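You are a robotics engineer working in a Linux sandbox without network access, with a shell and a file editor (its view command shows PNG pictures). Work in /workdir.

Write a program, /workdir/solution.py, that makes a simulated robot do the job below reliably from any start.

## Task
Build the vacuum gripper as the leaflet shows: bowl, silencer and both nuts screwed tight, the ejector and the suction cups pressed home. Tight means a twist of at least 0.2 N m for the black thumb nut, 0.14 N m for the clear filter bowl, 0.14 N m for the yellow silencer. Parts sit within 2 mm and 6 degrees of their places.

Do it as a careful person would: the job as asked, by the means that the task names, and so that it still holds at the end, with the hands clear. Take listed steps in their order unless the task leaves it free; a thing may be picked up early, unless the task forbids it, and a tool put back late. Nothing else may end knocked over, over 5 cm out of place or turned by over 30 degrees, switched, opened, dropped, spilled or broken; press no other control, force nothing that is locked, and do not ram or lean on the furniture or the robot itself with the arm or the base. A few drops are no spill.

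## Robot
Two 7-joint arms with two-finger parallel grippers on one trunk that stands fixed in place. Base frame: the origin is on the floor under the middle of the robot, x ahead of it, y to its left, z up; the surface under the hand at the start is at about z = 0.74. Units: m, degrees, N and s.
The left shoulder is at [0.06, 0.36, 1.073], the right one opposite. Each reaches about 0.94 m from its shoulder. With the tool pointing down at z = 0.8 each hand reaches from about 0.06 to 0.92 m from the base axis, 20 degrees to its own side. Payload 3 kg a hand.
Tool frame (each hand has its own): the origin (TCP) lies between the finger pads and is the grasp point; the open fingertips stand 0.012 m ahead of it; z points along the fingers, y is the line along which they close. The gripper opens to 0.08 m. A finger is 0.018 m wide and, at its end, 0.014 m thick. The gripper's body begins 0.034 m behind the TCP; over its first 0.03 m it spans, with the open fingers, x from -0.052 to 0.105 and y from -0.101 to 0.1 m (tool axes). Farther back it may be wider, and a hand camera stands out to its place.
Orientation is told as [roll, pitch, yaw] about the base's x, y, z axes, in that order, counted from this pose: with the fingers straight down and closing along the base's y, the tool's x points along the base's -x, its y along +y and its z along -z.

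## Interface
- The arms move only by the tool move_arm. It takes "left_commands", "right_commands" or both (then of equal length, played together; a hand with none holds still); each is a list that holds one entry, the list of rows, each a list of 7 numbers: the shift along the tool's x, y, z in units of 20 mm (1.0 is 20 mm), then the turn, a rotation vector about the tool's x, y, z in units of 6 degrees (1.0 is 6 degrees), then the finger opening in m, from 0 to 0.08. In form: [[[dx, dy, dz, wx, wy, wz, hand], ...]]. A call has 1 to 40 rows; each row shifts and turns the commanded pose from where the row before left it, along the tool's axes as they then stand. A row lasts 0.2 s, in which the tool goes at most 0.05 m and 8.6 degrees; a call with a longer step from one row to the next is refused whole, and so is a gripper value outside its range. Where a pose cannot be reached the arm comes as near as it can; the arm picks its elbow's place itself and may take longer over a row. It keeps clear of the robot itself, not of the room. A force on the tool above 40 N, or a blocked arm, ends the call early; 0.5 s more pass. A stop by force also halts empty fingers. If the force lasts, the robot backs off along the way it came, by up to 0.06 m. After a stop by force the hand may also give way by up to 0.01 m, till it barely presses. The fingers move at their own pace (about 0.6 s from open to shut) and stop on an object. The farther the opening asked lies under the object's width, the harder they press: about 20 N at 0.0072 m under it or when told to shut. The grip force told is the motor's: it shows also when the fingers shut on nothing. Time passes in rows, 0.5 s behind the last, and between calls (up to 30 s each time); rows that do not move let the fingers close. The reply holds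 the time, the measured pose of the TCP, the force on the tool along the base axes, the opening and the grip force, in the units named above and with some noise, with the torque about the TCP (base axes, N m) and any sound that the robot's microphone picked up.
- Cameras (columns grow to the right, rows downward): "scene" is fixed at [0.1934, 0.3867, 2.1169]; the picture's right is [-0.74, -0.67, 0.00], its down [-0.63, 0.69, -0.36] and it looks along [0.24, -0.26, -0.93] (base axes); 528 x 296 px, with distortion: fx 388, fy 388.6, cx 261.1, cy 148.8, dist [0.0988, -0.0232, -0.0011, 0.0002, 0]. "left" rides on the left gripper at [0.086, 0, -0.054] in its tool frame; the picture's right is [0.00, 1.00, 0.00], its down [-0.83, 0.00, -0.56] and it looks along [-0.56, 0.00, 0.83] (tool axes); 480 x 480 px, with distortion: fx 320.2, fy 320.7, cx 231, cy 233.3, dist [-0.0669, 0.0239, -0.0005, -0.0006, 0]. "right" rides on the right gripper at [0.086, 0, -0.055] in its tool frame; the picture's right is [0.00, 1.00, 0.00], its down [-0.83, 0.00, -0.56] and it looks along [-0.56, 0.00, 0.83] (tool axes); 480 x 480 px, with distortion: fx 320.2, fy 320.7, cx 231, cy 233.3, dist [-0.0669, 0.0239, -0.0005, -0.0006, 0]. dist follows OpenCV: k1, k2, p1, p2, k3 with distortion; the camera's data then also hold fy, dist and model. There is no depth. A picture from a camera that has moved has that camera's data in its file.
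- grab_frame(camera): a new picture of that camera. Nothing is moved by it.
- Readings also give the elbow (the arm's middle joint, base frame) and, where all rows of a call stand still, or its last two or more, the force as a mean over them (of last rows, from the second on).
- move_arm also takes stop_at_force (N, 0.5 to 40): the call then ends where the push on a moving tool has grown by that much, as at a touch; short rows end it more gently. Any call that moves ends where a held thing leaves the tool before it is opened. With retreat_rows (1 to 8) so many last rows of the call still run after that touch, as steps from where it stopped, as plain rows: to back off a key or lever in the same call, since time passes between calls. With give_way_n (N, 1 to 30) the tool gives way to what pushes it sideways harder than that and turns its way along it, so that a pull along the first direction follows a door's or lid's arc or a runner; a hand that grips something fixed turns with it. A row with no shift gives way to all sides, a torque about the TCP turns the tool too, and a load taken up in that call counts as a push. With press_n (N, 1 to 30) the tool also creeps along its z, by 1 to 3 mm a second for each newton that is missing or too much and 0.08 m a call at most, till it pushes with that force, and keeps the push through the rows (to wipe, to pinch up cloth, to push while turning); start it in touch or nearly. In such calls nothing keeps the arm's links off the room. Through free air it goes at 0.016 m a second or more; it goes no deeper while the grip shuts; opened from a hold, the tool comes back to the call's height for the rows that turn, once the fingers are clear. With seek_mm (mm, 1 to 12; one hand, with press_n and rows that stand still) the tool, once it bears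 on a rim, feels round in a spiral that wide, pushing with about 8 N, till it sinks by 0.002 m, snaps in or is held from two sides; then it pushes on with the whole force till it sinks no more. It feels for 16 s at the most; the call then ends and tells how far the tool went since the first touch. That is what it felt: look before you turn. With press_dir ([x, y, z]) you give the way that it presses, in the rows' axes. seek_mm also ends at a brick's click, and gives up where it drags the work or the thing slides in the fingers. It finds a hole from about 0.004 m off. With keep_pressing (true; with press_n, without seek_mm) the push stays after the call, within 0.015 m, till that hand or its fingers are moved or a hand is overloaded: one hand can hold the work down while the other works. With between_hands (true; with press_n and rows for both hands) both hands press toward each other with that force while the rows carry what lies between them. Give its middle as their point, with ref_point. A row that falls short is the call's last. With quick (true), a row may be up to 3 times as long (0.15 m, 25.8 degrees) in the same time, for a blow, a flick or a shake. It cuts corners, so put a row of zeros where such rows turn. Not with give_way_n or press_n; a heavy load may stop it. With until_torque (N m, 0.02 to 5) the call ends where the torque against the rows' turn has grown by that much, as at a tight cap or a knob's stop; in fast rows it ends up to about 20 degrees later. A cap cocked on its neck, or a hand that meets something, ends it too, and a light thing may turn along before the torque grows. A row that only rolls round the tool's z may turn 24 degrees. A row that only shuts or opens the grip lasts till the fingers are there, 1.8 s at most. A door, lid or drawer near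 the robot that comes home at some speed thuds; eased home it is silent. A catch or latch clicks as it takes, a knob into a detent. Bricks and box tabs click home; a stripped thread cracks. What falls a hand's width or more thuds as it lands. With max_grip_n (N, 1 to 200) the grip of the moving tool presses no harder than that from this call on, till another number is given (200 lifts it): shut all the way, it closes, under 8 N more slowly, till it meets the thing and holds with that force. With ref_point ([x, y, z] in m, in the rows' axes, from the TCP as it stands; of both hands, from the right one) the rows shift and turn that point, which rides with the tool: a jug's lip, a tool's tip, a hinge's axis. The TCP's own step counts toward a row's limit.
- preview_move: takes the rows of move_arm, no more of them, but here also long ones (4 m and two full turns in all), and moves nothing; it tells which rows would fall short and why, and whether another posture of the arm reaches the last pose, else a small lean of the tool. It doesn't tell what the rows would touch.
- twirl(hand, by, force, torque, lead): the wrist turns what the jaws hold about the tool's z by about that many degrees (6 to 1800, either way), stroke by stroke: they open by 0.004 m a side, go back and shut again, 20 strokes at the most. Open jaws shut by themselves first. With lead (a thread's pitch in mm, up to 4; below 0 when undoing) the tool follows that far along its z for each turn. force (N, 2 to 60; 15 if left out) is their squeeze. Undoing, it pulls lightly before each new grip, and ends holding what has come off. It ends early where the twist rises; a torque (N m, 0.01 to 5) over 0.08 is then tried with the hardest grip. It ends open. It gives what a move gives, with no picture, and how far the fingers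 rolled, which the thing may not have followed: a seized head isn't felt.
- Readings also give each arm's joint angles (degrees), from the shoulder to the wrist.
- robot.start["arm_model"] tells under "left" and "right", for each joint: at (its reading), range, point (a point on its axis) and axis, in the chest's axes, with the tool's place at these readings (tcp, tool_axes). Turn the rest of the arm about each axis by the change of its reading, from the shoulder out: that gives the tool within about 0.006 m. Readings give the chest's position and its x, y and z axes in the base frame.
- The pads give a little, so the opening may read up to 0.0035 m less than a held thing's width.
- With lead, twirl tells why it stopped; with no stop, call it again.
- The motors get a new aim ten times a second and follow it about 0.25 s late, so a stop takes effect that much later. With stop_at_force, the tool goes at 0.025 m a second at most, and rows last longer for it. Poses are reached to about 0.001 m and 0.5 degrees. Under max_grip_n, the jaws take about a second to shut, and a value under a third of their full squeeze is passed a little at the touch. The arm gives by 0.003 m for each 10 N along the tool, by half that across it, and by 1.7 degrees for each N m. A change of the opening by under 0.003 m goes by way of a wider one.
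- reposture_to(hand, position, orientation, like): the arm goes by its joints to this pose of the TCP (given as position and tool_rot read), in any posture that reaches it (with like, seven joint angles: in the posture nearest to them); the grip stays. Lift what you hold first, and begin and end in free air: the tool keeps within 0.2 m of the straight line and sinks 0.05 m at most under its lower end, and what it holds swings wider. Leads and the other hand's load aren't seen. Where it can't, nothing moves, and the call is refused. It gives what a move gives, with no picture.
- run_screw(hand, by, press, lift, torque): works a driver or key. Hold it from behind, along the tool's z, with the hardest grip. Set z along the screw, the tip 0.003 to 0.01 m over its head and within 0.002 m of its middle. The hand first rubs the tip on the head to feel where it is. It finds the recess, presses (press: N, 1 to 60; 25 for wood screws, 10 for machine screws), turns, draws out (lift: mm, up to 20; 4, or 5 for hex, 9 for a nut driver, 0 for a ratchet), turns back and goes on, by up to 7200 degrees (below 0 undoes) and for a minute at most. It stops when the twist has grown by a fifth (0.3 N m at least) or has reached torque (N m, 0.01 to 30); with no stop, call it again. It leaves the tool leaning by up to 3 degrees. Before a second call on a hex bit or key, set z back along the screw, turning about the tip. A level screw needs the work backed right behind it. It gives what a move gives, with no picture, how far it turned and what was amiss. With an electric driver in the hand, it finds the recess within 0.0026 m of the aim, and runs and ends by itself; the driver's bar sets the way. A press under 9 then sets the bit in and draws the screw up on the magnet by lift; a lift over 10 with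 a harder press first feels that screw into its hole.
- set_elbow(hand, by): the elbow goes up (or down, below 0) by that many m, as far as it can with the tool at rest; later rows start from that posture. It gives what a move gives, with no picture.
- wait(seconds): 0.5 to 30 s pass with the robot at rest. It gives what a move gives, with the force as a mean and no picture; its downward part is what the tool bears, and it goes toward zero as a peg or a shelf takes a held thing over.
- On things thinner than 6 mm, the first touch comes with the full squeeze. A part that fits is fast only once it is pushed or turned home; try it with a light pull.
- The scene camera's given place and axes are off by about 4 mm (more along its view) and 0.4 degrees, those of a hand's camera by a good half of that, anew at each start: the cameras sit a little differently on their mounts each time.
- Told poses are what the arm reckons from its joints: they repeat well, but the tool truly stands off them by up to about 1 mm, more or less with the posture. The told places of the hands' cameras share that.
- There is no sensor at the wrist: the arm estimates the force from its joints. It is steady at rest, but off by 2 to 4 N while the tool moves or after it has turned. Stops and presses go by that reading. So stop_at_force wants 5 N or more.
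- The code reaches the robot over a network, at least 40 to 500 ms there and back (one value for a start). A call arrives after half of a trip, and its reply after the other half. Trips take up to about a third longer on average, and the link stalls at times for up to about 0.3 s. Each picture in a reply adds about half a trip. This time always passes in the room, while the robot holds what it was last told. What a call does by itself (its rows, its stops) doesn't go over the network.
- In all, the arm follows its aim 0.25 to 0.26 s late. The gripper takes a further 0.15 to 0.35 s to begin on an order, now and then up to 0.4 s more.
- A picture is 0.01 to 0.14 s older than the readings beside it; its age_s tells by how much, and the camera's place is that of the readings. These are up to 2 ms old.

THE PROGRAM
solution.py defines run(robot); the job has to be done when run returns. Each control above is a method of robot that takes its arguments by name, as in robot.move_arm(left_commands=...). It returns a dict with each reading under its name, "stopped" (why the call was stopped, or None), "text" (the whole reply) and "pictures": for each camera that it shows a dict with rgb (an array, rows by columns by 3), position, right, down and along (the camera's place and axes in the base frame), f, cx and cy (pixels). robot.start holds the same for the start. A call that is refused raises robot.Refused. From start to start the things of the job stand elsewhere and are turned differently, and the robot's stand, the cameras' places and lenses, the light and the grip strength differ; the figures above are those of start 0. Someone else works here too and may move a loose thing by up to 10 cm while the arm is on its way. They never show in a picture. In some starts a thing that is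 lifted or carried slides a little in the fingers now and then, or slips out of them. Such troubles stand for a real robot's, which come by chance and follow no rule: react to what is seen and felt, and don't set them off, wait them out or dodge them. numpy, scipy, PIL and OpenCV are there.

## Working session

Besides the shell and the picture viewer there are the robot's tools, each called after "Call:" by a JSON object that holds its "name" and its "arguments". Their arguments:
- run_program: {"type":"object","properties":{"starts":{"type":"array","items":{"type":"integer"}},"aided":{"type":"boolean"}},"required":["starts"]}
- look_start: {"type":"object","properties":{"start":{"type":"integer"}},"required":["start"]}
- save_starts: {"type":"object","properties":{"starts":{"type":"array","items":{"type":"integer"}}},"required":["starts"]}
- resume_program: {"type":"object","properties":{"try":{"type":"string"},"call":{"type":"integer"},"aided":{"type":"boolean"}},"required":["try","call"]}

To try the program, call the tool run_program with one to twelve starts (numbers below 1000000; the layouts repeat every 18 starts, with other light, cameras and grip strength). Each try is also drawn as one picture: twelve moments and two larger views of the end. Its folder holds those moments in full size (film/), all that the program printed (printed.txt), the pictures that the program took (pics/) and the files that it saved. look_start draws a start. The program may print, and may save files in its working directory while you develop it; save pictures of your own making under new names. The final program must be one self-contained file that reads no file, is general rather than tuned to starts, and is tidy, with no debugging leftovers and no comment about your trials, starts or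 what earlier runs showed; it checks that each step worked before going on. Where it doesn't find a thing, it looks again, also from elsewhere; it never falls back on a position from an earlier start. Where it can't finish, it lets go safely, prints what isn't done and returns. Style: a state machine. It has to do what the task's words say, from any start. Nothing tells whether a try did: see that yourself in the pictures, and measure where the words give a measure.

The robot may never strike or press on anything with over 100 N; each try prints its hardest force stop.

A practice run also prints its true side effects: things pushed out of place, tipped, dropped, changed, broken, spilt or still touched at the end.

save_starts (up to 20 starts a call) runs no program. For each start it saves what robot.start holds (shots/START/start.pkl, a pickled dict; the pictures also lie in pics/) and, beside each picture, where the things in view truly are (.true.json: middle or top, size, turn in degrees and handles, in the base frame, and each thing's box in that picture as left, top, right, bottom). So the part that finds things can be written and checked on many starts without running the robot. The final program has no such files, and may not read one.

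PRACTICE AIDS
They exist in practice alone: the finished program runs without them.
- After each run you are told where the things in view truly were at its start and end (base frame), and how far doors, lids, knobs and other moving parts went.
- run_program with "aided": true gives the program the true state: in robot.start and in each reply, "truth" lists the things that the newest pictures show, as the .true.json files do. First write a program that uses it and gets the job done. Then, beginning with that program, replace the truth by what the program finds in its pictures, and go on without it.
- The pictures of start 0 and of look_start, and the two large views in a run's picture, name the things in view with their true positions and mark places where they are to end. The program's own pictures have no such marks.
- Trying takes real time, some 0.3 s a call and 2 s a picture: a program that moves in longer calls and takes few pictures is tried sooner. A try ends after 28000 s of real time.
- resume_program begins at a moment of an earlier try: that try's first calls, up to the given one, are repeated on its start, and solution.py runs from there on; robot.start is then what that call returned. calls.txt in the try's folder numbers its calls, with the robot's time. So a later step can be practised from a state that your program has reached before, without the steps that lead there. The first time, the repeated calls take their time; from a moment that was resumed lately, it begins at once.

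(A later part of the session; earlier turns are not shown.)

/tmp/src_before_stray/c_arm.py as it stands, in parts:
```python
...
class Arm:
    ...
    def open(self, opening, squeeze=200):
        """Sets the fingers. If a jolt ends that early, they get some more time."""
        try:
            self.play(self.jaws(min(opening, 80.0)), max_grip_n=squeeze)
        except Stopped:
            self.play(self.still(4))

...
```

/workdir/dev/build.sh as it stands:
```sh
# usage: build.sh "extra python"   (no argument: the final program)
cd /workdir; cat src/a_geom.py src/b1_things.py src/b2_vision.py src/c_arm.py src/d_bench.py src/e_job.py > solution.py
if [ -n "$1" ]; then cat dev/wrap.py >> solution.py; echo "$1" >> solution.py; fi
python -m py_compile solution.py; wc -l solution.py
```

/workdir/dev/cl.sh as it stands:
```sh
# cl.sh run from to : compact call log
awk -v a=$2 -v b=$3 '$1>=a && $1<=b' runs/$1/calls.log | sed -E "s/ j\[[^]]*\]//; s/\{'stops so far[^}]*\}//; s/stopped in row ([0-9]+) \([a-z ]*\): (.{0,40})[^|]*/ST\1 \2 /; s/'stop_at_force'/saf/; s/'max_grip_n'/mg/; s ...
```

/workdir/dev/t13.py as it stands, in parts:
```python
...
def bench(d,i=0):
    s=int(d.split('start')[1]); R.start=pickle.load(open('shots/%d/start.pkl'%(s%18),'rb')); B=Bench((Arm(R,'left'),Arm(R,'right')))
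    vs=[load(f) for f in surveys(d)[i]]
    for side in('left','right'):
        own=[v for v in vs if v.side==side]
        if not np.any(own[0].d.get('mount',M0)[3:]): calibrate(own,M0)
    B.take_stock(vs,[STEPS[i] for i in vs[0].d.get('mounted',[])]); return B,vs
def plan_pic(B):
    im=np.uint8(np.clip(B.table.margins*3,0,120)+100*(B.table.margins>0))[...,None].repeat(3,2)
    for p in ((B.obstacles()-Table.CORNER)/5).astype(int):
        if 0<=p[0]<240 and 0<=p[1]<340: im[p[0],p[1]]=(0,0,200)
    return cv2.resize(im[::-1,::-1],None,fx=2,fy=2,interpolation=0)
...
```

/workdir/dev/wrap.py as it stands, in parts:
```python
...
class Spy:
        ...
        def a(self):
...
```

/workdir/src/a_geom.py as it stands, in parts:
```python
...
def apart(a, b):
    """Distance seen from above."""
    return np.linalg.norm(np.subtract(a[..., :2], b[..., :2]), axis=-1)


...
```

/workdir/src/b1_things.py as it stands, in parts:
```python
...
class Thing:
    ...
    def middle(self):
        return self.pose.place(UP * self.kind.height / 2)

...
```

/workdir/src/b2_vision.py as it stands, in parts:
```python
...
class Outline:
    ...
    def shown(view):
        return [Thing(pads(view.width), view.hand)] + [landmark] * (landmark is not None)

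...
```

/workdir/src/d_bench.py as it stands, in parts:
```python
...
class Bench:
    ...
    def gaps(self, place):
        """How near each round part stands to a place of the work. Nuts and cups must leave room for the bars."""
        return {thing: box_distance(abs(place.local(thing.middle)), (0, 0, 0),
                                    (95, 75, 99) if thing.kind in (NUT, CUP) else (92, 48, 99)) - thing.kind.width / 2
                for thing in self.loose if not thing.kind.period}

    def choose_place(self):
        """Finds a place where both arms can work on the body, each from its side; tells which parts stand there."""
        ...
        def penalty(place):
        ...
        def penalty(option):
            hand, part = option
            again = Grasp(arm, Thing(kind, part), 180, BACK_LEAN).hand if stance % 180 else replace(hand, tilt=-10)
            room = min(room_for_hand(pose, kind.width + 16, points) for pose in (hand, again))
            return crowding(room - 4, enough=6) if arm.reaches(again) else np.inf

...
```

```bash
cd /workdir && cat src/b2_vision.py; cat dev/t9.py dev/t13.py dev/ed.py
```

```text
# ---------------------------------------------------------------- vision

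def blur(image, sigma):
    return cv2.GaussianBlur(image, (0, 0), sigma)


def sample(image, pixels):
    pixels = np.float32(pixels)
    grid = pixels if pixels.ndim == 3 else pixels[None]
    values = cv2.remap(np.float32(image), grid, None, cv2.INTER_CUBIC)
    return values if pixels.ndim == 3 else values[0]


def colour_masks(rgb):
    """Sorts pixels by how they differ from the table around them, whatever the light and the cast."""
    level = np.log(blur(np.float32(rgb), 0.9) + 10)
    red, green, blue = cv2.split(level)
    tone = cv2.merge([red - green, blue - (red + green) / 2, level.max(axis=2)])
    coarse = cv2.resize(tone, None, fx=1 / 6, fy=1 / 6, interpolation=cv2.INTER_AREA)
    dull = (abs(coarse[..., 0]) < 0.3) & (coarse[..., 1] > -0.5) & (coarse[..., 2] > np.median(coarse[..., 2]) - 0.6)
    table = np.median(coarse[dull & (coarse[..., 1] <= np.percentile(coarse[dull, 1], 40))], axis=0)
    for _ in range(3):
        bare = np.float32(dull & (np.linalg.norm((coarse - table)[..., :2], axis=2) < 0.045))
        table = (blur(coarse * bare[..., None], 5) + 0.01 * table) / (blur(bare, 5)[..., None] + 0.01)
    warm, cool, light = cv2.split(tone - cv2.resize(table, rgb.shape[1::-1]))
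    masks = {"red": warm > 0.35, "blue": (cool > 0.45) & (warm < -0.35) & (light > -0.9),
             "yellow": (cool < -0.6) & (warm < 0.3)}
    masks["black"] = (light < -0.7) & ~np.any(list(masks.values()), axis=0)
    masks["pale"] = (cool > 0.06) & (cool < 0.4) & (abs(warm + 0.08) < 0.14) & ~masks["black"]
    masks["table"] = (abs(cool + 0.04) < 0.1) & (abs(warm) < 0.1) & ~masks["black"]
    return masks


def fingers(width):
    half = width / 2
    stations = ((-12, 0, 15), (5, 0, 15), (9, 8, 20), (25, 10, 28), (34, 0, 28))
    pieces = [Solid("pale", [(x, s * (half + y), z) for z, *ys in pair for y in ys for x in (-10.5, 10.5)])
              for s in BOTH for pair in zip(stations, stations[1:])]
    return Kind("fingers", [*pieces, brick("pale", (-24, 19), (-102, 102), (33, 50))])


def pads(width):
    """The outer edges of both finger pads, as the camera sees them."""
    corners = ((-8.75, 9.4, -9.7), (-8.75, 9.0, 5.0), (8.75, 7.75, 5.0))
    return Kind("pads", [Solid("black", [(x, s * (width / 2 + y), z) for x, y, z in corners for s in BOTH])])


class View:
    """A picture of a hand camera."""

    def __init__(self, picture, hand, width, mount):
        self.hand, self.width = hand, width
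        self.told_axes = np.array([picture["right"], picture["down"], picture["along"]], float).T
        self.focal = vec(picture["f"], picture.get("fy", picture["f"]))
        self.centre = vec(picture["cx"], picture["cy"])
        self.distortion = np.array(picture.get("dist", np.zeros(5)), float)
        self.eye, self.axes = self.camera(mount)
        rgb = np.asarray(picture["rgb"], np.uint8)
        self.size = vec(*rgb.shape[1::-1])
        self.masks = colour_masks(rgb)
        self.shades = blur(np.float32(cv2.cvtColor(rgb, cv2.COLOR_RGB2YCrCb)), 1.0) * np.float32((1, 2, 2))
        self.fingers = Thing(fingers(width), hand)

    def camera(self, mount):
        """Place and axes of the camera; `mount` is its place on the hand and its turn off the told axes."""
        return (self.hand.place(mount[:3]),
                self.told_axes @ Rotation.from_rotvec(mount[3:6], degrees=True).as_matrix())

    def project(self, points, mount=None):
        eye, axes = (self.eye, self.axes) if mount is None else self.camera(mount)
        x, y, depth = np.moveaxis((points - eye) @ axes, -1, 0)
        x, y = x / np.maximum(depth, 5), y / np.maximum(depth, 5)
        k1, k2, p1, p2, k3 = self.distortion
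        r = np.minimum(x * x + y * y, 2)
        gain = 1 + r * (k1 + r * (k2 + r * k3)) + 2 * (p1 * y + p2 * x)
        return np.stack([x * gain + p2 * r, y * gain + p1 * r], axis=-1) * self.focal + self.centre

    def onto(self, pixels, z):
        """Where the lines of sight through these pixels reach a height."""
        flat = ((pixels - self.centre) / self.focal).reshape(-1, 1, 2)
        flat = cv2.undistortPoints(flat, np.eye(3), self.distortion)[:, 0]
        rays = np.c_[flat, np.ones(len(flat))] @ self.axes.T
        return self.eye + rays * (z - self.eye[2]) / np.minimum(rays[:, 2:], -0.01)

    def shows(self, points, blockers=()):
        seen = np.all(abs(self.project(points) - self.size / 2) < self.size / 2 - 5, axis=1)
        for thing in blockers:
            if seen.any():
                seen[seen] = ~thing.hides(self.eye, points[seen])
        return seen

    def within(self, mask, points):
        column, row = np.clip(self.project(points).round(), 0, self.size - 1).astype(int).T
        return mask[row, column] > 0

    def unexplained(self, colour, known):
        """The pixels of a colour that no known thing accounts for."""
        mask = np.pad(np.uint8(self.masks[colour])[1:-1, 1:-1], 1)
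        for thing in (*known, self.fingers):
            for solid in (solid for solid in thing.kind.solids if solid.colour == colour or thing is self.fingers):
                hull = cv2.convexHull(np.int32(self.project(thing.pose.place(solid.corners)).round()))
                cv2.polylines(cv2.fillConvexPoly(mask, hull, 0), [hull], True, 0, 7)
        return mask


class Outline:
    """The visible outline of a thing in a view, and the edges that the picture has across it."""

    def __init__(self, view, thing, reach, blockers=()):
        self.view = view
        points, tangents, colours = self.trace(view, thing)
        hand = () if thing.kind.name == "pads" else (view.fingers,)
        seen = view.shows(thing.pose.place(points), (thing, *hand, *blockers))
        if not thing.kind.period:       # it has one colour, so no edge shows against itself
            seen &= ~thing.hides(view.eye, 2 * thing.pose.place(points) - view.eye)
        self.points, self.colours = points[seen], colours[seen]
        self.pixels = view.project(thing.pose.place(self.points))
        along = view.project(thing.pose.place(self.points + 0.01 * tangents[seen])) - self.pixels
        self.normals = along[:, ::-1] * (1, -1) / (np.linalg.norm(along, axis=1, keepdims=True) + 1e-9)
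        self.offsets = np.arange(-reach, reach + 0.1, 0.5)
        self.edges = self.inside = self.outside = np.zeros((0, len(self.offsets)), bool)
        if seen.any():
            self.read_edges(reach)

    @staticmethod
    def trace(view, thing):
        points, tangents, colours = [], [], []
        for solid in (solid for solid in thing.kind.solids if solid.colour):
            pixels = np.float32(view.project(thing.pose.place(solid.corners)))
            loop = cv2.convexHull(pixels, returnPoints=False)[:, 0]
            loop = np.append(loop, loop[0])
            run = np.append(0, np.cumsum(np.linalg.norm(np.diff(pixels[loop], axis=0), axis=1).clip(1e-3, 600)))
            steps = np.interp(np.arange(0, run[-1], 2 + run[-1] / 200), run, np.arange(len(loop)))
            first, sides = solid.corners[loop][steps.astype(int)], np.diff(solid.corners[loop], axis=0)
            tangents.append(sides[steps.astype(int)])
            points.append(first + (steps % 1)[:, None] * tangents[-1])
            colours += [solid.colour] * len(steps)
        return np.vstack(points), np.vstack(tangents), np.array(colours)

    def read_edges(self, reach):
        offsets = np.arange(-reach - 3, reach + 3.1, 0.5)
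        across = self.pixels[:, None] + offsets[:, None] * self.normals[:, None]
        shades = sample(self.view.shades, across)
        slope = np.linalg.norm(shades[:, 6:-4] - shades[:, 4:-6], axis=2)
        slope, is_peak = slope[:, 1:-1], (slope[:, 1:-1] > slope[:, :-2]) & (slope[:, 1:-1] >= slope[:, 2:])
        own = np.zeros(across.shape[:2], bool)
        for colour in set(self.colours):
            own[self.colours == colour] = sample(self.view.masks[colour], across[self.colours == colour]) > 0.5
        self.inside, self.outside = own[:, 1:-11], own[:, 12:]
        in_picture = np.all(abs(across[:, 6:-6] - self.view.size / 2) < self.view.size / 2 - 4, axis=2)
        strength = slope ** 2 / (slope ** 2 + 16) * (1 + slope / 40)
        self.edges = is_peak * in_picture * strength * np.where(self.inside, 1, 0.15) * np.where(self.outside, 0.3, 1)

    def across(self, pixels):
        """How far these pixels lie outside the traced ones."""
        return np.sum((pixels - self.pixels) * self.normals, axis=1)

    @property
    def support(self):
        """For each point: does a patch of the thing's colour end here?"""
        return (self.edges * (self.inside & ~self.outside))[:, abs(self.offsets) <= 1.5].max(axis=1) > 0.1


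def pull_onto_edges(outlines, moved, spread):
    """The change that lays the outlines on the edges; `moved(change)` tells how far it moves each point."""
    edges, offsets = np.vstack([outline.edges for outline in outlines]), outlines[0].offsets
    slopes = [100 * moved(0.01 * change) for change in np.diag(spread)]
    slopes = np.array([*slopes, np.full(len(edges), 0.1)]).T
    change = np.zeros(slopes.shape[1])
    for width in np.geomspace(offsets[-1] / 1.5, 0.8, 12):
        pull = edges * np.exp(-0.5 * ((offsets - (slopes @ change)[:, None]) / width) ** 2)
        mass = pull.sum(axis=1) + 1e-9
        weighted = slopes.T * mass / (mass + 0.5)
        change = np.linalg.solve(weighted @ slopes + 4 * np.eye(len(change)), weighted @ (pull @ offsets / mass))
    return change[:-1] * spread


def nudged(pose, change):
    return Pose(pose.at + change[:3], pose.yaw + change[3], pose.tilt + change[4])


def fit(thing, views, spread, blockers=(), reach=12):
    """The thing, moved onto its outline in the views. `spread` is the leeway in x, y, z, yaw and tilt."""
    for reach in (reach, 4):
        outlines, pose = [Outline(view, thing, reach, blockers) for view in views], thing.pose

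        def moved(change):
            return np.concatenate([o.across(o.view.project(nudged(pose, change).place(o.points))) for o in outlines])

        thing = Thing(thing.kind, nudged(pose, pull_onto_edges(outlines, moved, spread)))
    return thing


def likeness(thing, view, blockers=()):
    """The share of its outline that the picture bears out, less if little of it is in sight."""
    outline = Outline(view, thing, 2, blockers)
    return outline.support.sum() / (len(outline.points) + 8)


def calibrate(views, mount, landmark=None):
    """The camera's mount, from the hand's own pads and from a thing that all views show."""
    def shown(view):
        return [Thing(pads(view.width), view.hand)] + [landmark] * (landmark is not None)

    for reach in (8 if landmark else 24, 4):
        traced = [(thing, Outline(view, thing, reach)) for view in views for thing in shown(view)]

        def moved(change):
            poses = [nudged(thing.pose, change[6:] * (thing is landmark)) for thing, _ in traced]
            return np.concatenate([o.across(o.view.project(pose.place(o.points), mount + change[:6]))
                                   for pose, (_, o) in zip(poses, traced)])

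        turn = 0.3 if landmark else 0
        change = pull_onto_edges([o for _, o in traced], moved, (8, 8, 8, turn, turn, turn, 3, 3, 1, 2, 0))
        mount = mount + change[:6]
        landmark = landmark and Thing(landmark.kind, nudged(landmark.pose, change[6:]))
        for view in views:
            view.eye, view.axes = view.camera(mount)
    return mount


def patch(pixels):
    """Area and middle of the convex patch around these pixels."""
    moments = cv2.moments(cv2.convexHull(np.float32(pixels)))
    return moments["m00"], vec(moments["m10"], moments["m01"]) / (moments["m00"] + 1e-9)


def guesses(view, kind, contour):
    """The poses on the table in which a thing would cover about this patch."""
    area, middle = patch(contour)
    ground = view.onto(contour, 15)
    length = bearing(np.linalg.svd(ground - ground.mean(axis=0), full_matrices=False)[2][0])
    for yaw, tilt in kind.stances(length):
        pose = kind.resting(view.onto(middle, kind.height / 2)[0], yaw, tilt)
        own_area, own_middle = patch(view.project(pose.place(kind.corners)))
        if 0.55 * own_area < area < 1.9 * own_area:
            seen, own = view.onto(np.array([middle, own_middle]), Thing(kind, pose).middle[2])
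            yield Thing(kind, pose.shifted(seen - own))


def sightings(view, kind):
    """Things of this kind that one picture may show on the table, each with its likeness."""
    mask = cv2.morphologyEx(np.uint8(view.masks[kind.colour]), cv2.MORPH_OPEN, np.ones((3, 3)))
    for contour in cv2.findContours(mask, cv2.RETR_EXTERNAL, cv2.CHAIN_APPROX_NONE)[0]:
        around = cv2.drawContours(np.zeros_like(mask), [contour], 0, 1, 12) > mask
        if len(contour) < 20 or view.masks["table"][around].mean() < 0.25:
            continue
        fits = [fit(guess, [view], guess.leeway(8, 15), reach=8) for guess in guesses(view, kind, contour[:, 0])]
        scores = {thing: likeness(thing, view) for thing in fits}
        for tilt in {thing.pose.tilt for thing in fits}:
            best = max((thing for thing in fits if thing.pose.tilt == tilt), key=scores.get)
            yield scores[best], best


def find(views, kind, known=()):
    """Things of this kind that the pictures show beside the known things, the surest first."""
    seen = [(score, thing) for view in views for score, thing in sightings(view, kind)
            if score > 0.45 and view.shows(thing.middle[None], known)[0]]
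    votes, found = {}, []
    for score, thing in sorted(seen, key=lambda pair: -pair[0]):
        same = next((other for other in votes if thing.offset(other) < 5 + kind.span / 8), thing)
        votes[same] = votes.get(same, 0) + score ** 3 * (0.6 if thing.pose.tilt else 1)
    for thing in sorted(votes, key=votes.get, reverse=True):
        if all(apart(thing.middle, other.middle) > 0.8 * kind.width for other in found):
            found.append(thing)
    return found


def clouds(views, colour, known):
    """Clusters of points that have a colour from all sides and belong to no known thing."""
    grid = np.moveaxis(np.mgrid[250:950:4, -500:620:4, 2:90:4], 0, -1)
    points = grid.reshape(-1, 3)
    full = sum(view.within(view.unexplained(colour, known), points) for view in views) >= 3
    for view in views:
        mask = cv2.dilate(np.uint8(view.masks[colour]), np.ones((3, 3)))
        full[full] = view.within(mask, points[full]) | ~view.shows(points[full], [*known, view.fingers])
    full = full.reshape(grid.shape[:3])
    labels, count = ndimage.label(ndimage.binary_dilation(full, iterations=2))
    return [grid[full & (labels == label + 1)] for label in range(count)]


def lumps(cloud, kind):
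    """The places and directions in which the part in this cloud can be gripped, each as a thing."""
    middle = cloud.mean(axis=0) * (1, 1, 0)
    _, (long, short), axes = np.linalg.svd((cloud - middle)[:, :2], full_matrices=False)
    for turn, along in product(range(0, 180, 90 if long > 1.4 * short else 15), (0, -35, 35)):
        frame = Pose(middle, bearing(axes[0]) + turn)
        _, y, z = frame.local(cloud[abs(frame.local(cloud)[:, 0] - along) < 10]).T
        if len(z) > len(cloud) / 12 and np.ptp(y) < 60:
            yield Thing(Lump(kind, np.ptp(y) + 4, z.mean() - 2), replace(frame, at=frame.place((along, y.mean(), 0))))


def ring_shows(body, view):
    """How much of the ring around the ejector's port is red, or yellow from the silencer."""
    ring = body.pose.place([(PORT, 0, BLOCK) + 15.5 * heading(angle) for angle in range(0, 360, 20)])
    return sample(view.masks["red"] | view.masks["yellow"], view.project(ring)).mean()


def right_way_round(thing, view):
    """A lying thing, turned end for end if its marks are on the wrong half."""
    kind, pose = thing.kind, thing.pose
    facing = np.array([heading(bearing(pose.local(view.eye)) + turn) for turn in range(-30, 31, 10)])
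    skin = kind.width / 2 * facing + np.linspace(0.08, 0.92, 160)[:, None, None] * kind.height * UP
    shades = sample(view.shades[..., 0], view.project(pose.place(skin)))
    lower, upper = abs(np.gradient(shades, axis=0)).reshape(2, -1).sum(axis=1)
    if kind.marked * (upper - lower) >= 0:
        return thing
    return Thing(kind, kind.resting(thing.middle, pose.yaw + 180, pose.tilt))


class Table:
    """Where the pictures show bare table, and where the leaflet and the wall stand."""
    CELL = 5.0
    CORNER = vec(100, -800, 0)

    def __init__(self, views):
        cells = self.CORNER + self.CELL * np.moveaxis(np.mgrid[:240, :340, :1], 0, -1).reshape(-1, 3)
        seen, bare = np.zeros((2, len(cells)))
        for view in views:
            shown = view.shows(cells, [view.fingers])
            seen += shown
            bare += shown & view.within(view.masks["table"], cells)
        seen, bare = seen.reshape(240, 340), bare.reshape(240, 340)
        bare = cv2.morphologyEx(np.uint8(bare > 0.2 * seen), cv2.MORPH_OPEN, np.ones((3, 3)))
        _, labels, sizes, _ = cv2.connectedComponentsWithStats(bare)
        bare = np.uint8(labels == 1 + sizes[1:, cv2.CC_STAT_AREA].argmax())
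        self.bareness = np.float32(np.where(bare, 1, -np.sign(seen)))
        self.leaflet = Thing(LEAFLET, self.footprint(self.outside_leaflet, range(-30, 31)))
        right_edge = self.CORNER[1] + self.CELL * np.flatnonzero(bare.sum(axis=0) > 10)[0]
        self.wall = Thing(WALL, Pose(vec(0, right_edge, 0)))
        top = cv2.morphologyEx(bare, cv2.MORPH_CLOSE, np.ones((35, 35)), borderValue=0)
        self.margins = self.CELL * cv2.distanceTransform(top, cv2.DIST_L2, 5)

    @staticmethod
    def outside_leaflet(x, y):
        outside = np.maximum(-x, abs(y) - 210)
        return outside * (abs(outside) < 35) * (x < 90)

    @staticmethod
    def outside_body(x, y):
        outside = np.minimum(np.maximum(abs(x) - 60, abs(y) - 48), np.maximum(abs(x) - 92, abs(y) - 20))
        return outside * (outside < 22)

    def footprint(self, outside, yaws):
        """The pose in which a shape best fits a covered patch; `outside` gives the distance from its edge."""
        around = self.CELL * np.moveaxis(np.mgrid[-55:56, -55:56, :1], 0, -1)[:, :, 0]
        best = []
        for yaw in yaws:
            x, y, _ = np.moveaxis(Pose(vec(0, 0, 0), yaw).local(around), -1, 0)
            match = cv2.filter2D(self.bareness, -1, (outside(x, y) / self.CELL).clip(-1, 1))
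            cell = np.unravel_index(match.argmax(), match.shape)
            best.append((match.max(), yaw, self.CORNER + self.CELL * vec(*cell, 0)))
        _, yaw, at = max(best)
        return Pose(at, yaw)

    def margin(self, points):
        """How far these places are from the table's edge or the leaflet."""
        cells = ((np.atleast_2d(points) - self.CORNER) / self.CELL)[:, 1::-1]
        return sample(self.margins, cells)


# offline: stock taking + work place + grasp plans on the survey pictures
exec(open('dev/v.py').read())
for _f in ('c_arm','d_bench','e_job'): exec(compile(open('/workdir/src/%s.py'%_f).read(),'/workdir/src/%s.py'%_f,'exec'))
class R: pass
ims=[]
for s in map(int,sys.argv[1:]):
    R.start=pickle.load(open('shots/%d/start.pkl'%(s%18),'rb')); arms=Arm(R,'left'),Arm(R,'right'); B=Bench(arms)
    vs=[load(f) for f in sorted(glob.glob('runs/01[34]_start%d/s??.pkl'%s))]
    for side in('left','right'): calibrate([v for v in vs if v.side==side],M0)
    t0=time.process_time(); B.take_stock(vs,[]); t1=time.process_time(); B.choose_place(); P=B.place; t2=time.process_time()
    out='%d n%d place %s %.0f |'%(s%18,len(B.loose),P.at[:2],P.yaw)
    im=np.uint8(np.clip(B.table.margins*3,0,120)+100*(B.table.margins>0))[...,None].repeat(3,2)
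    def dots(pts,c):
        for p in ((pts-Table.CORNER)/5).astype(int):
            if 0<=p[0]<240 and 0<=p[1]<340: im[p[0],p[1]]=c
    dots(B.obstacles(),(0,0,200))
    B.grasp([B.work],0); B.work.pose=P; dots(B.work.surface,(0,160,0)); ims.append(im[::-1,::-1])
    for i,st in enumerate(STEPS):
        g=B.grasp([t for t in B.loose if t.kind is st.kind],0); a,t,h=g.arm,g.thing,g.hand; room=room_for_hand(h,t.kind.width+16,B.obstacles(t))
        hold=Pose(h.local(t.pose.at_height(0).at),0,-h.tilt); B.loose.remove(t)
        if "-v" in os.environ.get("V",""): print(i,a.side,h,[(a.wrist_turn(st.on(P).pose.turned(u).hand_for(hold)),a.stretch(st.on(P).pose.turned(u).hand_for(hold))) for u in(0,180)],P)
        y=B.yaw_at(a,st.on(P).pose,hold,t.kind.width+9,range(0,360,t.kind.period or 15)); B.work.kind=assembly(STEPS[:i+1])
        out+=' %s%d%s>%d'%(a.side[0].upper(),h.tilt,'(%d)'%room if room<12 else '',wrap(y))
    print(out,'| %.1f %.1f %.1f'%(t1-t0,t2-t1,time.process_time()-t2),flush=True)
mont(ims,5,'view/a.png')
# offline: first survey -> work place and its slack
exec(open('dev/t10.py').read().split("if __name__")[0])
class R: pass
def bench(d,i=0):
    s=int(d.split('start')[1]); R.start=pickle.load(open('shots/%d/start.pkl'%(s%18),'rb')); B=Bench((Arm(R,'left'),Arm(R,'right')))
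    vs=[load(f) for f in surveys(d)[i]]
    for side in('left','right'):
        own=[v for v in vs if v.side==side]
        if not np.any(own[0].d.get('mount',M0)[3:]): calibrate(own,M0)
    B.take_stock(vs,[STEPS[i] for i in vs[0].d.get('mounted',[])]); return B,vs
def plan_pic(B):
    im=np.uint8(np.clip(B.table.margins*3,0,120)+100*(B.table.margins>0))[...,None].repeat(3,2)
    for p in ((B.obstacles()-Table.CORNER)/5).astype(int):
        if 0<=p[0]<240 and 0<=p[1]<340: im[p[0],p[1]]=(0,0,200)
    return cv2.resize(im[::-1,::-1],None,fx=2,fy=2,interpolation=0)
if __name__=='__main__':
  ims=[]
  for d in sys.argv[1:]:
    B,vs=bench(d); edge=100+5*np.flatnonzero(B.table.margins[:,168]>0)[0]
    try: t0=time.process_time(); X=B.choose_place(); P=B.place; o='%s %d gap %.0f move %s %.1fs'%(P.at[:2],P.yaw,min(g for g in B.gaps(P).values() if g>=10),[t.kind.name for t in X],time.process_time()-t0)
    except Setback as e: o='NO PLACE'
    try: g=B.grasp([B.work],0); o+=' grasp %s room %.0f'%(g.arm.side,room_for_hand(g.hand,56,B.obstacles(B.work)))
    except Setback: o+=' NO GRASP'
    print(d[-3:],int(d.split('start')[1])%18,'n',len(B.loose),'edge',edge,o,flush=True); ims.append(plan_pic(B))
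  mont(ims[:2],2,'view/a.png')
def sub(f,a,b,n=1):
    s=open(f).read(); assert s.count(a)>=1,(f,a); open(f,'w').write(s.replace(a,b) if n==0 else s.replace(a,b,n))
def cut(f,a,b,new):
    s=open(f).read(); i=s.index(a); j=s.index(b,i+1) if b else len(s); open(f,'w').write(s[:i]+new+s[j:])
G='/workdir/src/a_geom.py'; A='/workdir/src/c_arm.py'; J='/workdir/src/e_job.py'; B='/workdir/src/d_bench.py'; T='/workdir/src/b1_things.py'; V='/workdir/src/b2_vision.py'; W='/workdir/dev/wrap.py'
```

```bash
cd /workdir && timeout 560 python dev/t9.py $(seq 18 35) 2>&1 | tail -30
```

```text
0 n13 place [430.  20.] 90 | L0>-90 R0>90 R0>90 R0>90 L0>0 L0>0 L0>-135 L0>-90 R0>105 R0>75 L0>-105 R0>0 | 3.2 0.9 1.3
1 n13 place [340.  40.] 85 | L0>-95 R0>100 L0>-95 R0>100 L0>-5 L0>-5 L0>-140 L0>-95 L0>175 L0>-5 R0>-170 L-10>-80 | 3.0 5.8 1.3
2 n13 place [420. 110.] 90 | L0>-75 R0>90 L0>-75 R0>105 L0>0 L0>0 L0>-45 L0>-75 R-5(10)>105 R0>75 R0>-165 R0>15 | 3.2 3.4 1.5
3 n13 place [380.  10.] 90 | R0>90 R0>90 R0>90 L0>-90 L0>0 L0>-180 L0>-135 L0>-90 L0>165 L0>-15 R0>-165 R0>15 | 3.2 3.1 1.4
4 n13 place [430.  70.] 90 | L0>-90 L0>-90 R0>90 R0>90 L0>0 L0>0 L0>-45 L0>-75 L0(11)>-180 R0>75 L0>-105 R0>15 | 3.3 0.3 1.4
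5 n13 place [500.  70.] 90 | R0>90 R0>90 R-20>90 R-20>90 L0>0 L0>0 L0>-45 L0>-75 R0>105 R0>75 R0>-180 R0>0 | 3.5 0.4 1.3
6 n13 place [330.  30.] 90 | R0>105 R0>105 L0>-90 R0>105 L0>0 L0>0 L0>-135 L0>-90 R0>105 L0>-15 R0>-165 R0>15 | 3.6 5.5 1.4
7 n13 place [470.  20.] 90 | L0>-90 L0>-90 L0>-90 L0>-90 L0>0 L0>0 L0>-135 L0>-75 L0>-180 R-5(10)>75 L-5>-105 R-10>0 | 3.8 0.4 1.4
8 n13 place [ 490. -100.] 105 | R-5>75 L0>-90 L0>-90 L0>-90 L0>-165 L0>15 L0>-120 L0>-90 L0>-180 R0>75 R0>-180 R-25>0 | 3.4 5.5 1.3
9 n13 place [540.  90.] 90 | L0>-75 L0>-75 L0(11)>-75 R0>90 L0>0 L0>0 L0>-45 L0>-75 L0>-180 R0>75 R0>-180 R0>0 | 3.0 0.7 1.3
10 n13 place [430.  70.] 90 | L0>-90 R0>90 R0>90 R0>90 L0>0 L0>0 L0>-45 L0>-75 R0(11)>105 R0>75 L0>-105 R0>15 | 3.4 0.7 1.2
11 n13 place [550.  80.] 90 | L0>-75 R0>90 R0>90 R0>90 L0>0 L0>0 L0>-45 L0>-75 R0(11)>105 R0>75 R0>-180 R0>0 | 3.0 0.8 1.2
12 n13 place [340. -10.] 90 | R0>90 R0>90 L0>-90 R0>105 L0>0 L0>0 L0>-135 L0>-90 L0>165 L0>-15 R-5>-165 R0>15 | 2.9 5.8 1.5
13 n13 place [540.  90.] 90 | R0>90 L0>-75 R0>90 R0>90 L0>0 L0>0 L0>-45 L0>-75 L0>-180 R0>75 R0>-180 L0>-60 | 3.2 0.7 1.3
14 n13 place [430. -20.] 90 | L0>-90 R0>90 L0>-90 L0>-90 L0>0 L0>0 L0>-135 L0>-90 R0>105 L-5(9)>0 R0>-180 R-10(11)>0 | 3.0 1.2 1.5
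15 n13 place [520.  90.] 90 | R0>90 R0>90 L0>-75 R0>90 L0>0 L0>0 L0(11)>-45 L0>-75 R0>105 R0>75 R0>-180 R0>0 | 3.0 1.0 1.3
16 n13 place [340.  40.] 85 | R0>100 R0>100 R0>100 R0>100 L0>-5 R0>175 L0>-140 L0>-95 R0>100 R0>70 R0>-170 R0>10 | 3.2 4.2 1.3
17 n13 place [550.  80.] 90 | L0>-75 L0>-75 L0>-75 R0>90 L0>0 L0>0 L0>-45 L0>-75 L0>-180 R0>75 R0>-180 R0>0 | 3.1 0.8 1.4
```

```bash
cd /workdir && cat > dev/t16.py <<'EOF'
exec(open('dev/t13.py').read().split("if __name__=='__main__'")[0])
import builtins
for d in sys.argv[1:]:
    B,vs=bench(d)
    rec=[]
    _c=cheapest
    def cheapest(options,penalty):
        for c,o in options:
            p=penalty(o)
            if p<np.inf: rec.append((c+p,c,p,o))
        return _c(options,penalty)
    B.choose_place(); cheapest=_c
    rec.sort(key=lambda r:r[0]); shown=[]
    for r in rec:
        if all(apart(r[3].at,s.at)>35 for s in shown):
            shown.append(r[3]); print(d[-3:],'%.0f %.0f %.0f'%r[:3],r[3].at,r[3].yaw,sorted((round(g),t.kind.name) for t,g in B.gaps(r[3]).items())[:3])
            if len(shown)>5: break
    print([(t.kind.name,t.middle[:2].round()) for t in B.things])
    im=plan_pic(B); cv2.imwrite('view/a.png',im)
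EOF
ls -d runs/*start80 runs/*start62; python dev/t16.py runs/024_start80 2>&1 | tail -20
```

```text
runs/022_start62
runs/024_start80
t80 104 95 9 [ 490. -100.    0.] 105 [(25, 'suction cup'), (35, 'suction cup'), (75, 'suction cup')]
t80 113 106 6 [470. 150.   0.] 90 [(26, 'suction cup'), (39, 'filter bowl'), (88, 'silencer')]
t80 117 104 13 [500. 120.   0.] 105 [(23, 'filter bowl'), (31, 'suction cup'), (41, 'silencer')]
t80 127 120 6 [430. 150.   0.] 90 [(26, 'suction cup'), (79, 'filter bowl'), (128, 'silencer')]
t80 148 98 50 [ 450. -100.    0.] 105 [(14, 'suction cup'), (46, 'suction cup'), (114, 'suction cup')]
t80 178 28 150 [470.  70.   0.] 90 [(-14, 'suction cup'), (43, 'filter bowl'), (88, 'silencer')]
[('body', array([735., 153.])), ('stand', array([605., -11.])), ('filter element', array([797., -75.])), ('filter bowl', array([570., 182.])), ('ejector', array([623., 124.])), ('silencer', array([619.,  68.])), ('cross bar', array([662., 353.])), ('cross bar', array([472., 340.])), ('thumb nut', array([777., 491.])), ('thumb nut', array([526., 444.])), ('suction cup', array([851., -59.])), ('suction cup', array([659., -96.])), ('suction cup', array([ 454., -259.])), ('suction cup', array([404.,  15.]))]
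```

```bash
cd /workdir && sh dev/build.sh "SCREW=False; SKIP=True; OVER=('ejector','silencer','bar','nut','cup')"; cat dev/ev.py; cat dev/c2.sh
```

```text
1607 solution.py
# events per run, compact
import sys,re,glob,numpy as np
from scipy.spatial.transform import Rotation as R
for d in sys.argv[1:]:
    L=[l.rstrip() for l in open(d+'/printed.txt') if l.strip()]; out=[]; last=''; wig=[]
    for l in L:
        w=l.split()
        if re.match(r' *\d+ +[\d.]+ \w+',l):
            last=w[0]+' '+w[3][:4]
            if w[2]=='set_aside': out.append('%s UP^%s'%(last,(re.search(r'tilt (\d+)',l) or [0,'?'])[1]))
            if w[2]=='pull_clear': out.append('%s LUMP %s'%(last,w[7]))
            if w[2]=='insert':
                if len(wig)>2: out.append('%s wig %s'%(last,','.join(wig)))
                wig=[]
        elif 'wiggle' in l: wig.append('%.0f'%float(w[4]))
        elif re.search('FELL|Setback|SKIP|not home|Trace|Error|REFUSED|Not done|is built|crack',l): out.append(last+' '+re.sub(r'Setback in |stopped in row |the |; commanded.*| hand','',l.strip().replace('the ',''))[:75])
    print(d[-3:].lstrip('t'),'w%d'%sum('wiggle' in l for l in L),'|',' | '.join(out))
    prev=None; out=[]
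    for l in open(d+'/calls.log'):
        m=re.search(r'rot\[(.*?)\].* w([\d.-]+) g(\d+).*part-tcp\[(.*?)\] foot (\S+) yaw (\S+) tilt (\d+)',l)
        if not m: prev=None; continue
        st=l.split()[2]; rot=eval(m[1]); w=float(m[2]); g=int(m[3]); p=np.array(m[4].split(),float)
        q=p@R.from_euler('xyz',rot,degrees=True).as_matrix(); cur=(q,int(m[7]),w,l.split()[4])
        if g>8 and st in('fetch','aim','place_body') and w>3:
            if prev and prev[3]==cur[3] and (np.linalg.norm(q-prev[0])>2.5 or abs(cur[1]-prev[1])>3): out.append('%s w%.0f %s^%d'%(l.split()[0],w,(q-prev[0]).round().astype(int),cur[1]))
            prev=cur
        else: prev=None
    if out: print('    slides',' | '.join(out))
sh dev/cl.sh $1 $2 $3 260 | sed -E 's/ body\[/ b[/; s/tighten/ti/; s/until_torque/ut/; s/, /,/g; s/ foot/ f/; s/ tilt /^/; s/\{saf: 8\}/S/; s/\{mg: ([0-9]+)\}/g\1/; s/changed by as much//; s/^([0-9]+) [0-9.]+/\1/; s/\[ /[/g; s/ \]/]/g; s/\. / /g; s/\.\]/]/g; s/ Tz[-0-9.]+//'
```

Call:
{"name": "run_program", "arguments": {"starts": [98,96,99,100,101,102,103,104], "aided": true}}

```text
start 98: the program ran to its end; ended at 1740 s after 932 calls; force stops 0; side effects: none; picture: runs/027_start98/film.png
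truly, at the start (base frame, m): silver gripper body middle [0.735, 0.154, 0.766], turned 78.0 degrees; red cross bar middle [0.661, 0.354, 0.753], turned -176.0 degrees; red cross bar middle [0.472, 0.341, 0.753], turned 177.0 degrees; white filter element middle [0.797, -0.074, 0.764], turned -170.0 degrees; black thumb nut middle [0.777, 0.492, 0.748], turned -29.0 degrees; black thumb nut middle [0.527, 0.445, 0.748], turned -28.0 degrees; blue suction cup middle [0.454, -0.259, 0.752], turned 99.0 degrees; blue suction cup middle [0.404, 0.016, 0.752], turned 67.0 degrees; blue suction cup middle [0.851, -0.058, 0.752], turned 49.0 degrees; blue suction cup middle [0.658, -0.095, 0.752], turned 20.0 degrees; red ejector cartridge middle [0.622, 0.124, 0.764], turned 28.0 degrees; clear filter bowl middle [0.57, 0.182, 0.758], turned -149.0 degrees; yellow silencer middle [0.619, 0.068, 0.763], turned 110.0 degrees; black cartridge stand middle [0.605, -0.01, 0.749], turned -90.0 degrees; leaflet middle [0.934, 0.221, 0.873], turned -84.0 degrees
truly, at the end (base frame, m): silver gripper body middle [0.496, -0.101, 0.766], turned 104.0 degrees; red cross bar middle [0.478, -0.027, 0.783], turned -76.0 degrees; red cross bar middle [0.515, -0.174, 0.783], turned -76.0 degrees; white filter element middle [0.501, -0.124, 0.776], turned -170.0 degrees; black thumb nut middle [0.514, -0.175, 0.794], turned -107.0 degrees; black thumb nut middle [0.545, -0.123, 0.754], turned -130.0 degrees; blue suction cup middle [0.458, -0.188, 0.8], turned 114.0 degrees; blue suction cup middle [0.571, -0.161, 0.8], turned -70.0 degrees; blue suction cup middle [0.421, -0.041, 0.8], turned 19.0 degrees; blue suction cup middle [0.534, -0.013, 0.8], turned -131.0 degrees; clear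 filter bowl middle [0.501, -0.124, 0.793], turned -167.0 degrees; yellow silencer middle [0.49, -0.078, 0.798], turned 149.0 degrees

start 96: the program ran to its end; ended at 1644 s after 911 calls; force stops 1, the hardest at 40 N; side effects: none; picture: runs/027_start96/film.png
truly, at the start (base frame, m): silver gripper body middle [0.608, 0.142, 0.766], turned 91.0 degrees; red cross bar middle [0.549, 0.342, 0.753], turned -74.0 degrees; red cross bar middle [0.697, 0.38, 0.753], turned 33.0 degrees; white filter element middle [0.514, -0.194, 0.764], turned -9.0 degrees; black thumb nut middle [0.48, 0.446, 0.748], turned 178.0 degrees; black thumb nut middle [0.69, 0.145, 0.748], turned -26.0 degrees; blue suction cup middle [0.611, -0.238, 0.752], turned -162.0 degrees; blue suction cup middle [0.699, -0.003, 0.752], turned -120.0 degrees; blue suction cup middle [0.466, 0.103, 0.752], turned 162.0 degrees; blue suction cup middle [0.437, -0.007, 0.752], turned -157.0 degrees; red ejector cartridge middle [0.734, 0.252, 0.764], turned 115.0 degrees; clear filter bowl middle [0.651, -0.137, 0.758], turned -150.0 degrees; yellow silencer middle [0.688, -0.267, 0.763], turned 119.0 degrees; black cartridge stand middle [0.555, -0.06, 0.749], turned -90.0 degrees; leaflet middle [0.884, 0.033, 0.873], turned -85.0 degrees
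truly, at the end (base frame, m): silver gripper body middle [0.555, 0.077, 0.766], turned 91.0 degrees; red cross bar middle [0.557, 0.001, 0.783], turned 90.0 degrees; red cross bar middle [0.562, 0.031, 0.767], turned -84.0 degrees; white filter element middle [0.556, 0.053, 0.776], turned 23.0 degrees; black thumb nut middle [0.554, 0.153, 0.794], turned 69.0 degrees; black thumb nut middle [0.557, 0.001, 0.794], turned -10.0 degrees; blue suction cup middle [0.611, 0.153, 0.752], turned -38.0 degrees; blue suction cup middle [0.499, 0.001, 0.799], turned -44.0 degrees; blue suction cup middle [0.504, 0.159, 0.752], turned -27.0 degrees; blue suction cup middle [0.615, 0.002, 0.8], turned -94.0 degrees; red ejector cartridge middle [0.584, 0.129, 0.77], turned 104.0 degrees; clear filter bowl middle [0.556, 0.053, 0.793], turned -119.0 degrees; yellow silencer middle [0.555, 0.101, 0.798], turned 2.0 degrees

start 99: the program ran to its end; ended at 1714 s after 948 calls; force stops 0; side effects: none; picture: runs/027_start99/film.png
truly, at the start (base frame, m): silver gripper body middle [0.599, 0.138, 0.766], turned -117.0 degrees; red cross bar middle [0.517, 0.448, 0.753], turned 45.0 degrees; red cross bar middle [0.77, 0.406, 0.753], turned -12.0 degrees; white filter element middle [0.755, 0.054, 0.764], turned 168.0 degrees; black thumb nut middle [0.636, 0.469, 0.748], turned -17.0 degrees; black thumb nut middle [0.661, 0.302, 0.748], turned -72.0 degrees; blue suction cup middle [0.435, -0.227, 0.752], turned -32.0 degrees; blue suction cup middle [0.377, -0.081, 0.752], turned -76.0 degrees; blue suction cup middle [0.58, -0.188, 0.752], turned -52.0 degrees; blue suction cup middle [0.658, -0.042, 0.752], turned 24.0 degrees; red ejector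 cartridge middle [0.426, 0.051, 0.764], turned -156.0 degrees; clear filter bowl middle [0.721, 0.236, 0.758], turned -25.0 degrees; yellow silencer middle [0.742, -0.21, 0.763], turned 143.0 degrees; black cartridge stand middle [0.555, -0.06, 0.749], turned -90.0 degrees; leaflet middle [0.892, 0.052, 0.873], turned -88.0 degrees
truly, at the end (base frame, m): silver gripper body middle [0.542, 0.091, 0.766], turned -91.0 degrees; red cross bar middle [0.542, 0.167, 0.783], turned 89.0 degrees; red cross bar middle [0.539, 0.015, 0.783], turned -91.0 degrees; white filter element middle [0.542, 0.115, 0.776], turned 116.0 degrees; black thumb nut middle [0.543, 0.167, 0.794], turned -62.0 degrees; black thumb nut middle [0.558, 0.059, 0.779], turned -14.0 degrees; blue suction cup middle [0.485, 0.168, 0.8], turned -94.0 degrees; blue suction cup middle [0.598, 0.014, 0.8], turned -42.0 degrees; blue suction cup middle [0.481, 0.016, 0.8], turned -48.0 degrees; blue suction cup middle [0.6, 0.165, 0.8], turned -111.0 degrees; red ejector cartridge middle [0.541, 0.067, 0.776], turned -134.0 degrees; clear filter bowl middle [0.542, 0.115, 0.793], turned -43.0 degrees; yellow silencer middle [0.637, -0.014, 0.753], turned 127.0 degrees

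start 100: the program ran to its end; ended at 900 s after 541 calls; force stops 0; side effects: none; picture: runs/027_start100/film.png
truly, at the start (base frame, m): silver gripper body middle [0.628, 0.233, 0.766], turned 172.0 degrees; red cross bar middle [0.613, 0.409, 0.753], turned 25.0 degrees; red cross bar middle [0.418, 0.38, 0.753], turned 111.0 degrees; white filter element middle [0.576, 0.133, 0.764], turned -91.0 degrees; black thumb nut middle [0.681, 0.032, 0.748], turned -92.0 degrees; black thumb nut middle [0.606, 0.535, 0.748], turned -18.0 degrees; blue suction cup middle [0.452, -0.076, 0.752], turned -160.0 degrees; blue suction cup middle [0.65, 0.125, 0.752], turned 55.0 degrees; blue suction cup middle [0.722, -0.223, 0.752], turned 69.0 degrees; blue suction cup middle [0.606, -0.202, 0.752], turned 121.0 degrees; red ejector cartridge middle [0.58, -0.12, 0.764], turned 80.0 degrees; clear filter bowl middle [0.654, -0.32, 0.758], turned 67.0 degrees; yellow silencer middle [0.695, -0.141, 0.763], turned 63.0 degrees; black cartridge stand middle [0.555, -0.06, 0.749], turned -90.0 degrees
truly, at the end (base frame, m): silver gripper body middle [0.431, 0.072, 0.766], turned 90.0 degrees; red cross bar middle [0.613, 0.409, 0.753], turned 25.0 degrees; red cross bar middle [0.418, 0.38, 0.753], turned 111.0 degrees; black thumb nut middle [0.681, 0.032, 0.748], turned -92.0 degrees; black thumb nut middle [0.606, 0.535, 0.748], turned -18.0 degrees; blue suction cup middle [0.452, -0.076, 0.752], turned -160.0 degrees; blue suction cup middle [0.65, 0.125, 0.752], turned 55.0 degrees; blue suction cup middle [0.722, -0.223, 0.752], turned 69.0 degrees; blue suction cup middle [0.606, -0.202, 0.752], turned 121.0 degrees; red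 ejector cartridge middle [0.471, 0.072, 0.752], turned 7.0 degrees; clear filter bowl middle [0.431, 0.048, 0.793], turned 113.0 degrees; yellow silencer middle [0.428, 0.096, 0.801], turned -1.0 degrees

start 101: the program ran to its end; ended at 2106 s after 954 calls; force stops 0; side effects: none; picture: runs/027_start101/film.png
truly, at the start (base frame, m): silver gripper body middle [0.599, 0.109, 0.766], turned -82.0 degrees; red cross bar middle [0.533, 0.301, 0.753], turned -52.0 degrees; red cross bar middle [0.414, 0.147, 0.753], turned 45.0 degrees; white filter element middle [0.445, 0.008, 0.764], turned 35.0 degrees; black thumb nut middle [0.671, 0.359, 0.748], turned -37.0 degrees; black thumb nut middle [0.701, 0.508, 0.748], turned -77.0 degrees; blue suction cup middle [0.358, -0.143, 0.752], turned 88.0 degrees; blue suction cup middle [0.511, -0.249, 0.752], turned -138.0 degrees; blue suction cup middle [0.698, -0.077, 0.752], turned -81.0 degrees; blue suction cup middle [0.453, -0.056, 0.752], turned 109.0 degrees; red ejector cartridge middle [0.739, -0.064, 0.764], turned -179.0 degrees; clear filter bowl middle [0.648, -0.146, 0.758], turned -59.0 degrees; yellow silencer middle [0.499, -0.131, 0.763], turned 100.0 degrees; black cartridge stand middle [0.555, -0.06, 0.749], turned -90.0 degrees; leaflet middle [0.908, 0.142, 0.873], turned -88.0 degrees
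truly, at the end (base frame, m):

start 102: the program ran to its end; ended at 1928 s after 1058 calls; force stops 0; side effects: none; picture: runs/027_start102/film.png
truly, at the start (base frame, m): silver gripper body middle [0.619, 0.036, 0.766], turned -84.0 degrees; red cross bar middle [0.638, 0.18, 0.753], turned 101.0 degrees; red cross bar middle [0.445, 0.303, 0.753], turned 67.0 degrees; white filter element middle [0.713, -0.213, 0.764], turned 15.0 degrees; black thumb nut middle [0.709, 0.366, 0.748], turned 6.0 degrees; black thumb nut middle [0.51, 0.07, 0.748], turned -10.0 degrees; blue suction cup middle [0.429, 0.136, 0.752], turned -66.0 degrees; blue suction cup middle [0.466, 0.008, 0.752], turned 42.0 degrees; blue suction cup middle [0.545, -0.177, 0.752], turned -85.0 degrees; blue suction cup middle [0.464, -0.081, 0.752], turned 10.0 degrees; red ejector cartridge middle [0.703, 0.02, 0.764], turned 105.0 degrees; clear filter bowl middle [0.644, -0.327, 0.758], turned 36.0 degrees; yellow silencer middle [0.503, -0.304, 0.763], turned 146.0 degrees; black cartridge stand middle [0.555, -0.11, 0.749], turned -90.0 degrees; leaflet middle [0.884, 0.023, 0.873], turned -82.0 degrees
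truly, at the end (base frame, m): silver gripper body middle [0.354, 0.002, 0.766], turned -83.0 degrees; red cross bar middle [0.364, -0.074, 0.783], turned -83.0 degrees; red cross bar middle [0.344, 0.077, 0.783], turned -83.0 degrees; black thumb nut middle [0.433, 0.068, 0.752], turned -118.0 degrees; black thumb nut middle [0.345, 0.077, 0.794], turned -35.0 degrees; blue suction cup middle [0.306, -0.08, 0.8], turned 165.0 degrees; blue suction cup middle [0.285, 0.068, 0.752], turned -74.0 degrees; blue suction cup middle [0.402, 0.084, 0.8], turned 38.0 degrees; blue suction cup middle [0.287, 0.07, 0.799], turned -87.0 degrees; clear filter bowl middle [0.351, 0.025, 0.793], turned 102.0 degrees; yellow silencer middle [0.357, -0.022, 0.798], turned 143.0 degrees; black cartridge stand middle [0.555, -0.11, 0.749], turned -90.0 degrees

start 103: the program ran to its end; ended at 2002 s after 1005 calls; force stops 0; side effects: none; picture: runs/027_start103/film.png
truly, at the start (base frame, m): silver gripper body middle [0.554, 0.173, 0.766], turned -150.0 degrees; red cross bar middle [0.416, 0.335, 0.753], turned -89.0 degrees; red cross bar middle [0.684, 0.459, 0.753], turned 21.0 degrees; white filter element middle [0.598, -0.155, 0.764], turned -84.0 degrees; black thumb nut middle [0.751, 0.171, 0.748], turned 132.0 degrees; black thumb nut middle [0.685, 0.309, 0.748], turned -14.0 degrees; blue suction cup middle [0.749, 0.008, 0.752], turned -94.0 degrees; blue suction cup middle [0.413, 0.083, 0.752], turned -109.0 degrees; blue suction cup middle [0.6, -0.237, 0.752], turned 127.0 degrees; blue suction cup middle [0.775, -0.172, 0.752], turned 103.0 degrees; red ejector cartridge middle [0.65, -0.037, 0.764], turned -5.0 degrees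; clear filter bowl middle [0.673, 0.012, 0.758], turned -70.0 degrees; yellow silencer middle [0.544, -0.161, 0.763], turned 87.0 degrees; black cartridge stand middle [0.555, -0.06, 0.749], turned -90.0 degrees; leaflet middle [0.896, 0.11, 0.873], turned -94.0 degrees
truly, at the end (base frame, m): silver gripper body middle [0.543, 0.092, 0.766], turned -88.0 degrees; red cross bar middle [0.539, 0.168, 0.783], turned -88.0 degrees; red cross bar middle [0.547, 0.016, 0.783], turned 93.0 degrees; white filter element middle [0.542, 0.116, 0.776], turned -51.0 degrees; black thumb nut middle [0.751, 0.171, 0.748], turned 132.0 degrees; blue suction cup middle [0.719, -0.119, 0.752], turned 69.0 degrees; blue suction cup middle [0.482, 0.165, 0.8], turned -76.0 degrees; blue suction cup middle [0.597, 0.17, 0.8], turned -108.0 degrees; blue suction cup middle [0.489, 0.013, 0.799], turned 120.0 degrees; red ejector cartridge middle [0.544, 0.068, 0.776], turned 99.0 degrees; clear filter bowl middle [0.542, 0.116, 0.793], turned -67.0 degrees

start 104: the program ran to its end; ended at 1781 s after 964 calls; force stops 0; side effects: none; picture: runs/027_start104/film.png
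truly, at the start (base frame, m): silver gripper body middle [0.623, 0.136, 0.766], turned -80.0 degrees; red cross bar middle [0.543, 0.298, 0.753], turned -85.0 degrees; red cross bar middle [0.395, 0.18, 0.753], turned 99.0 degrees; white filter element middle [0.746, 0.143, 0.764], turned -66.0 degrees; black thumb nut middle [0.706, 0.306, 0.748], turned 154.0 degrees; black thumb nut middle [0.663, 0.378, 0.748], turned 115.0 degrees; blue suction cup middle [0.462, -0.182, 0.752], turned -31.0 degrees; blue suction cup middle [0.428, 0.12, 0.752], turned 43.0 degrees; blue suction cup middle [0.564, -0.176, 0.752], turned -14.0 degrees; blue suction cup middle [0.819, -0.091, 0.752], turned -160.0 degrees; red ejector cartridge middle [0.525, 0.104, 0.764], turned -53.0 degrees; clear filter bowl middle [0.759, -0.031, 0.758], turned 125.0 degrees; yellow silencer middle [0.737, 0.226, 0.763], turned -99.0 degrees; black cartridge stand middle [0.555, -0.06, 0.749], turned -90.0 degrees; leaflet middle [0.898, 0.173, 0.873], turned -90.0 degrees
truly, at the end (base frame, m): silver gripper body middle [0.432, -0.018, 0.766], turned -90.0 degrees; red cross bar middle [0.432, -0.094, 0.783], turned -90.0 degrees; red cross bar middle [0.415, 0.087, 0.75], turned -69.0 degrees; black thumb nut middle [0.494, -0.053, 0.748], turned 129.0 degrees; blue suction cup middle [0.507, 0.049, 0.752], turned 62.0 degrees; blue suction cup middle [0.49, -0.094, 0.8], turned -19.0 degrees; blue suction cup middle [0.374, -0.094, 0.8], turned -116.0 degrees; red ejector cartridge middle [0.562, -0.17, 0.746], turned 90.0 degrees; yellow silencer middle [0.504, -0.021, 0.753], turned -85.0 degrees
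```

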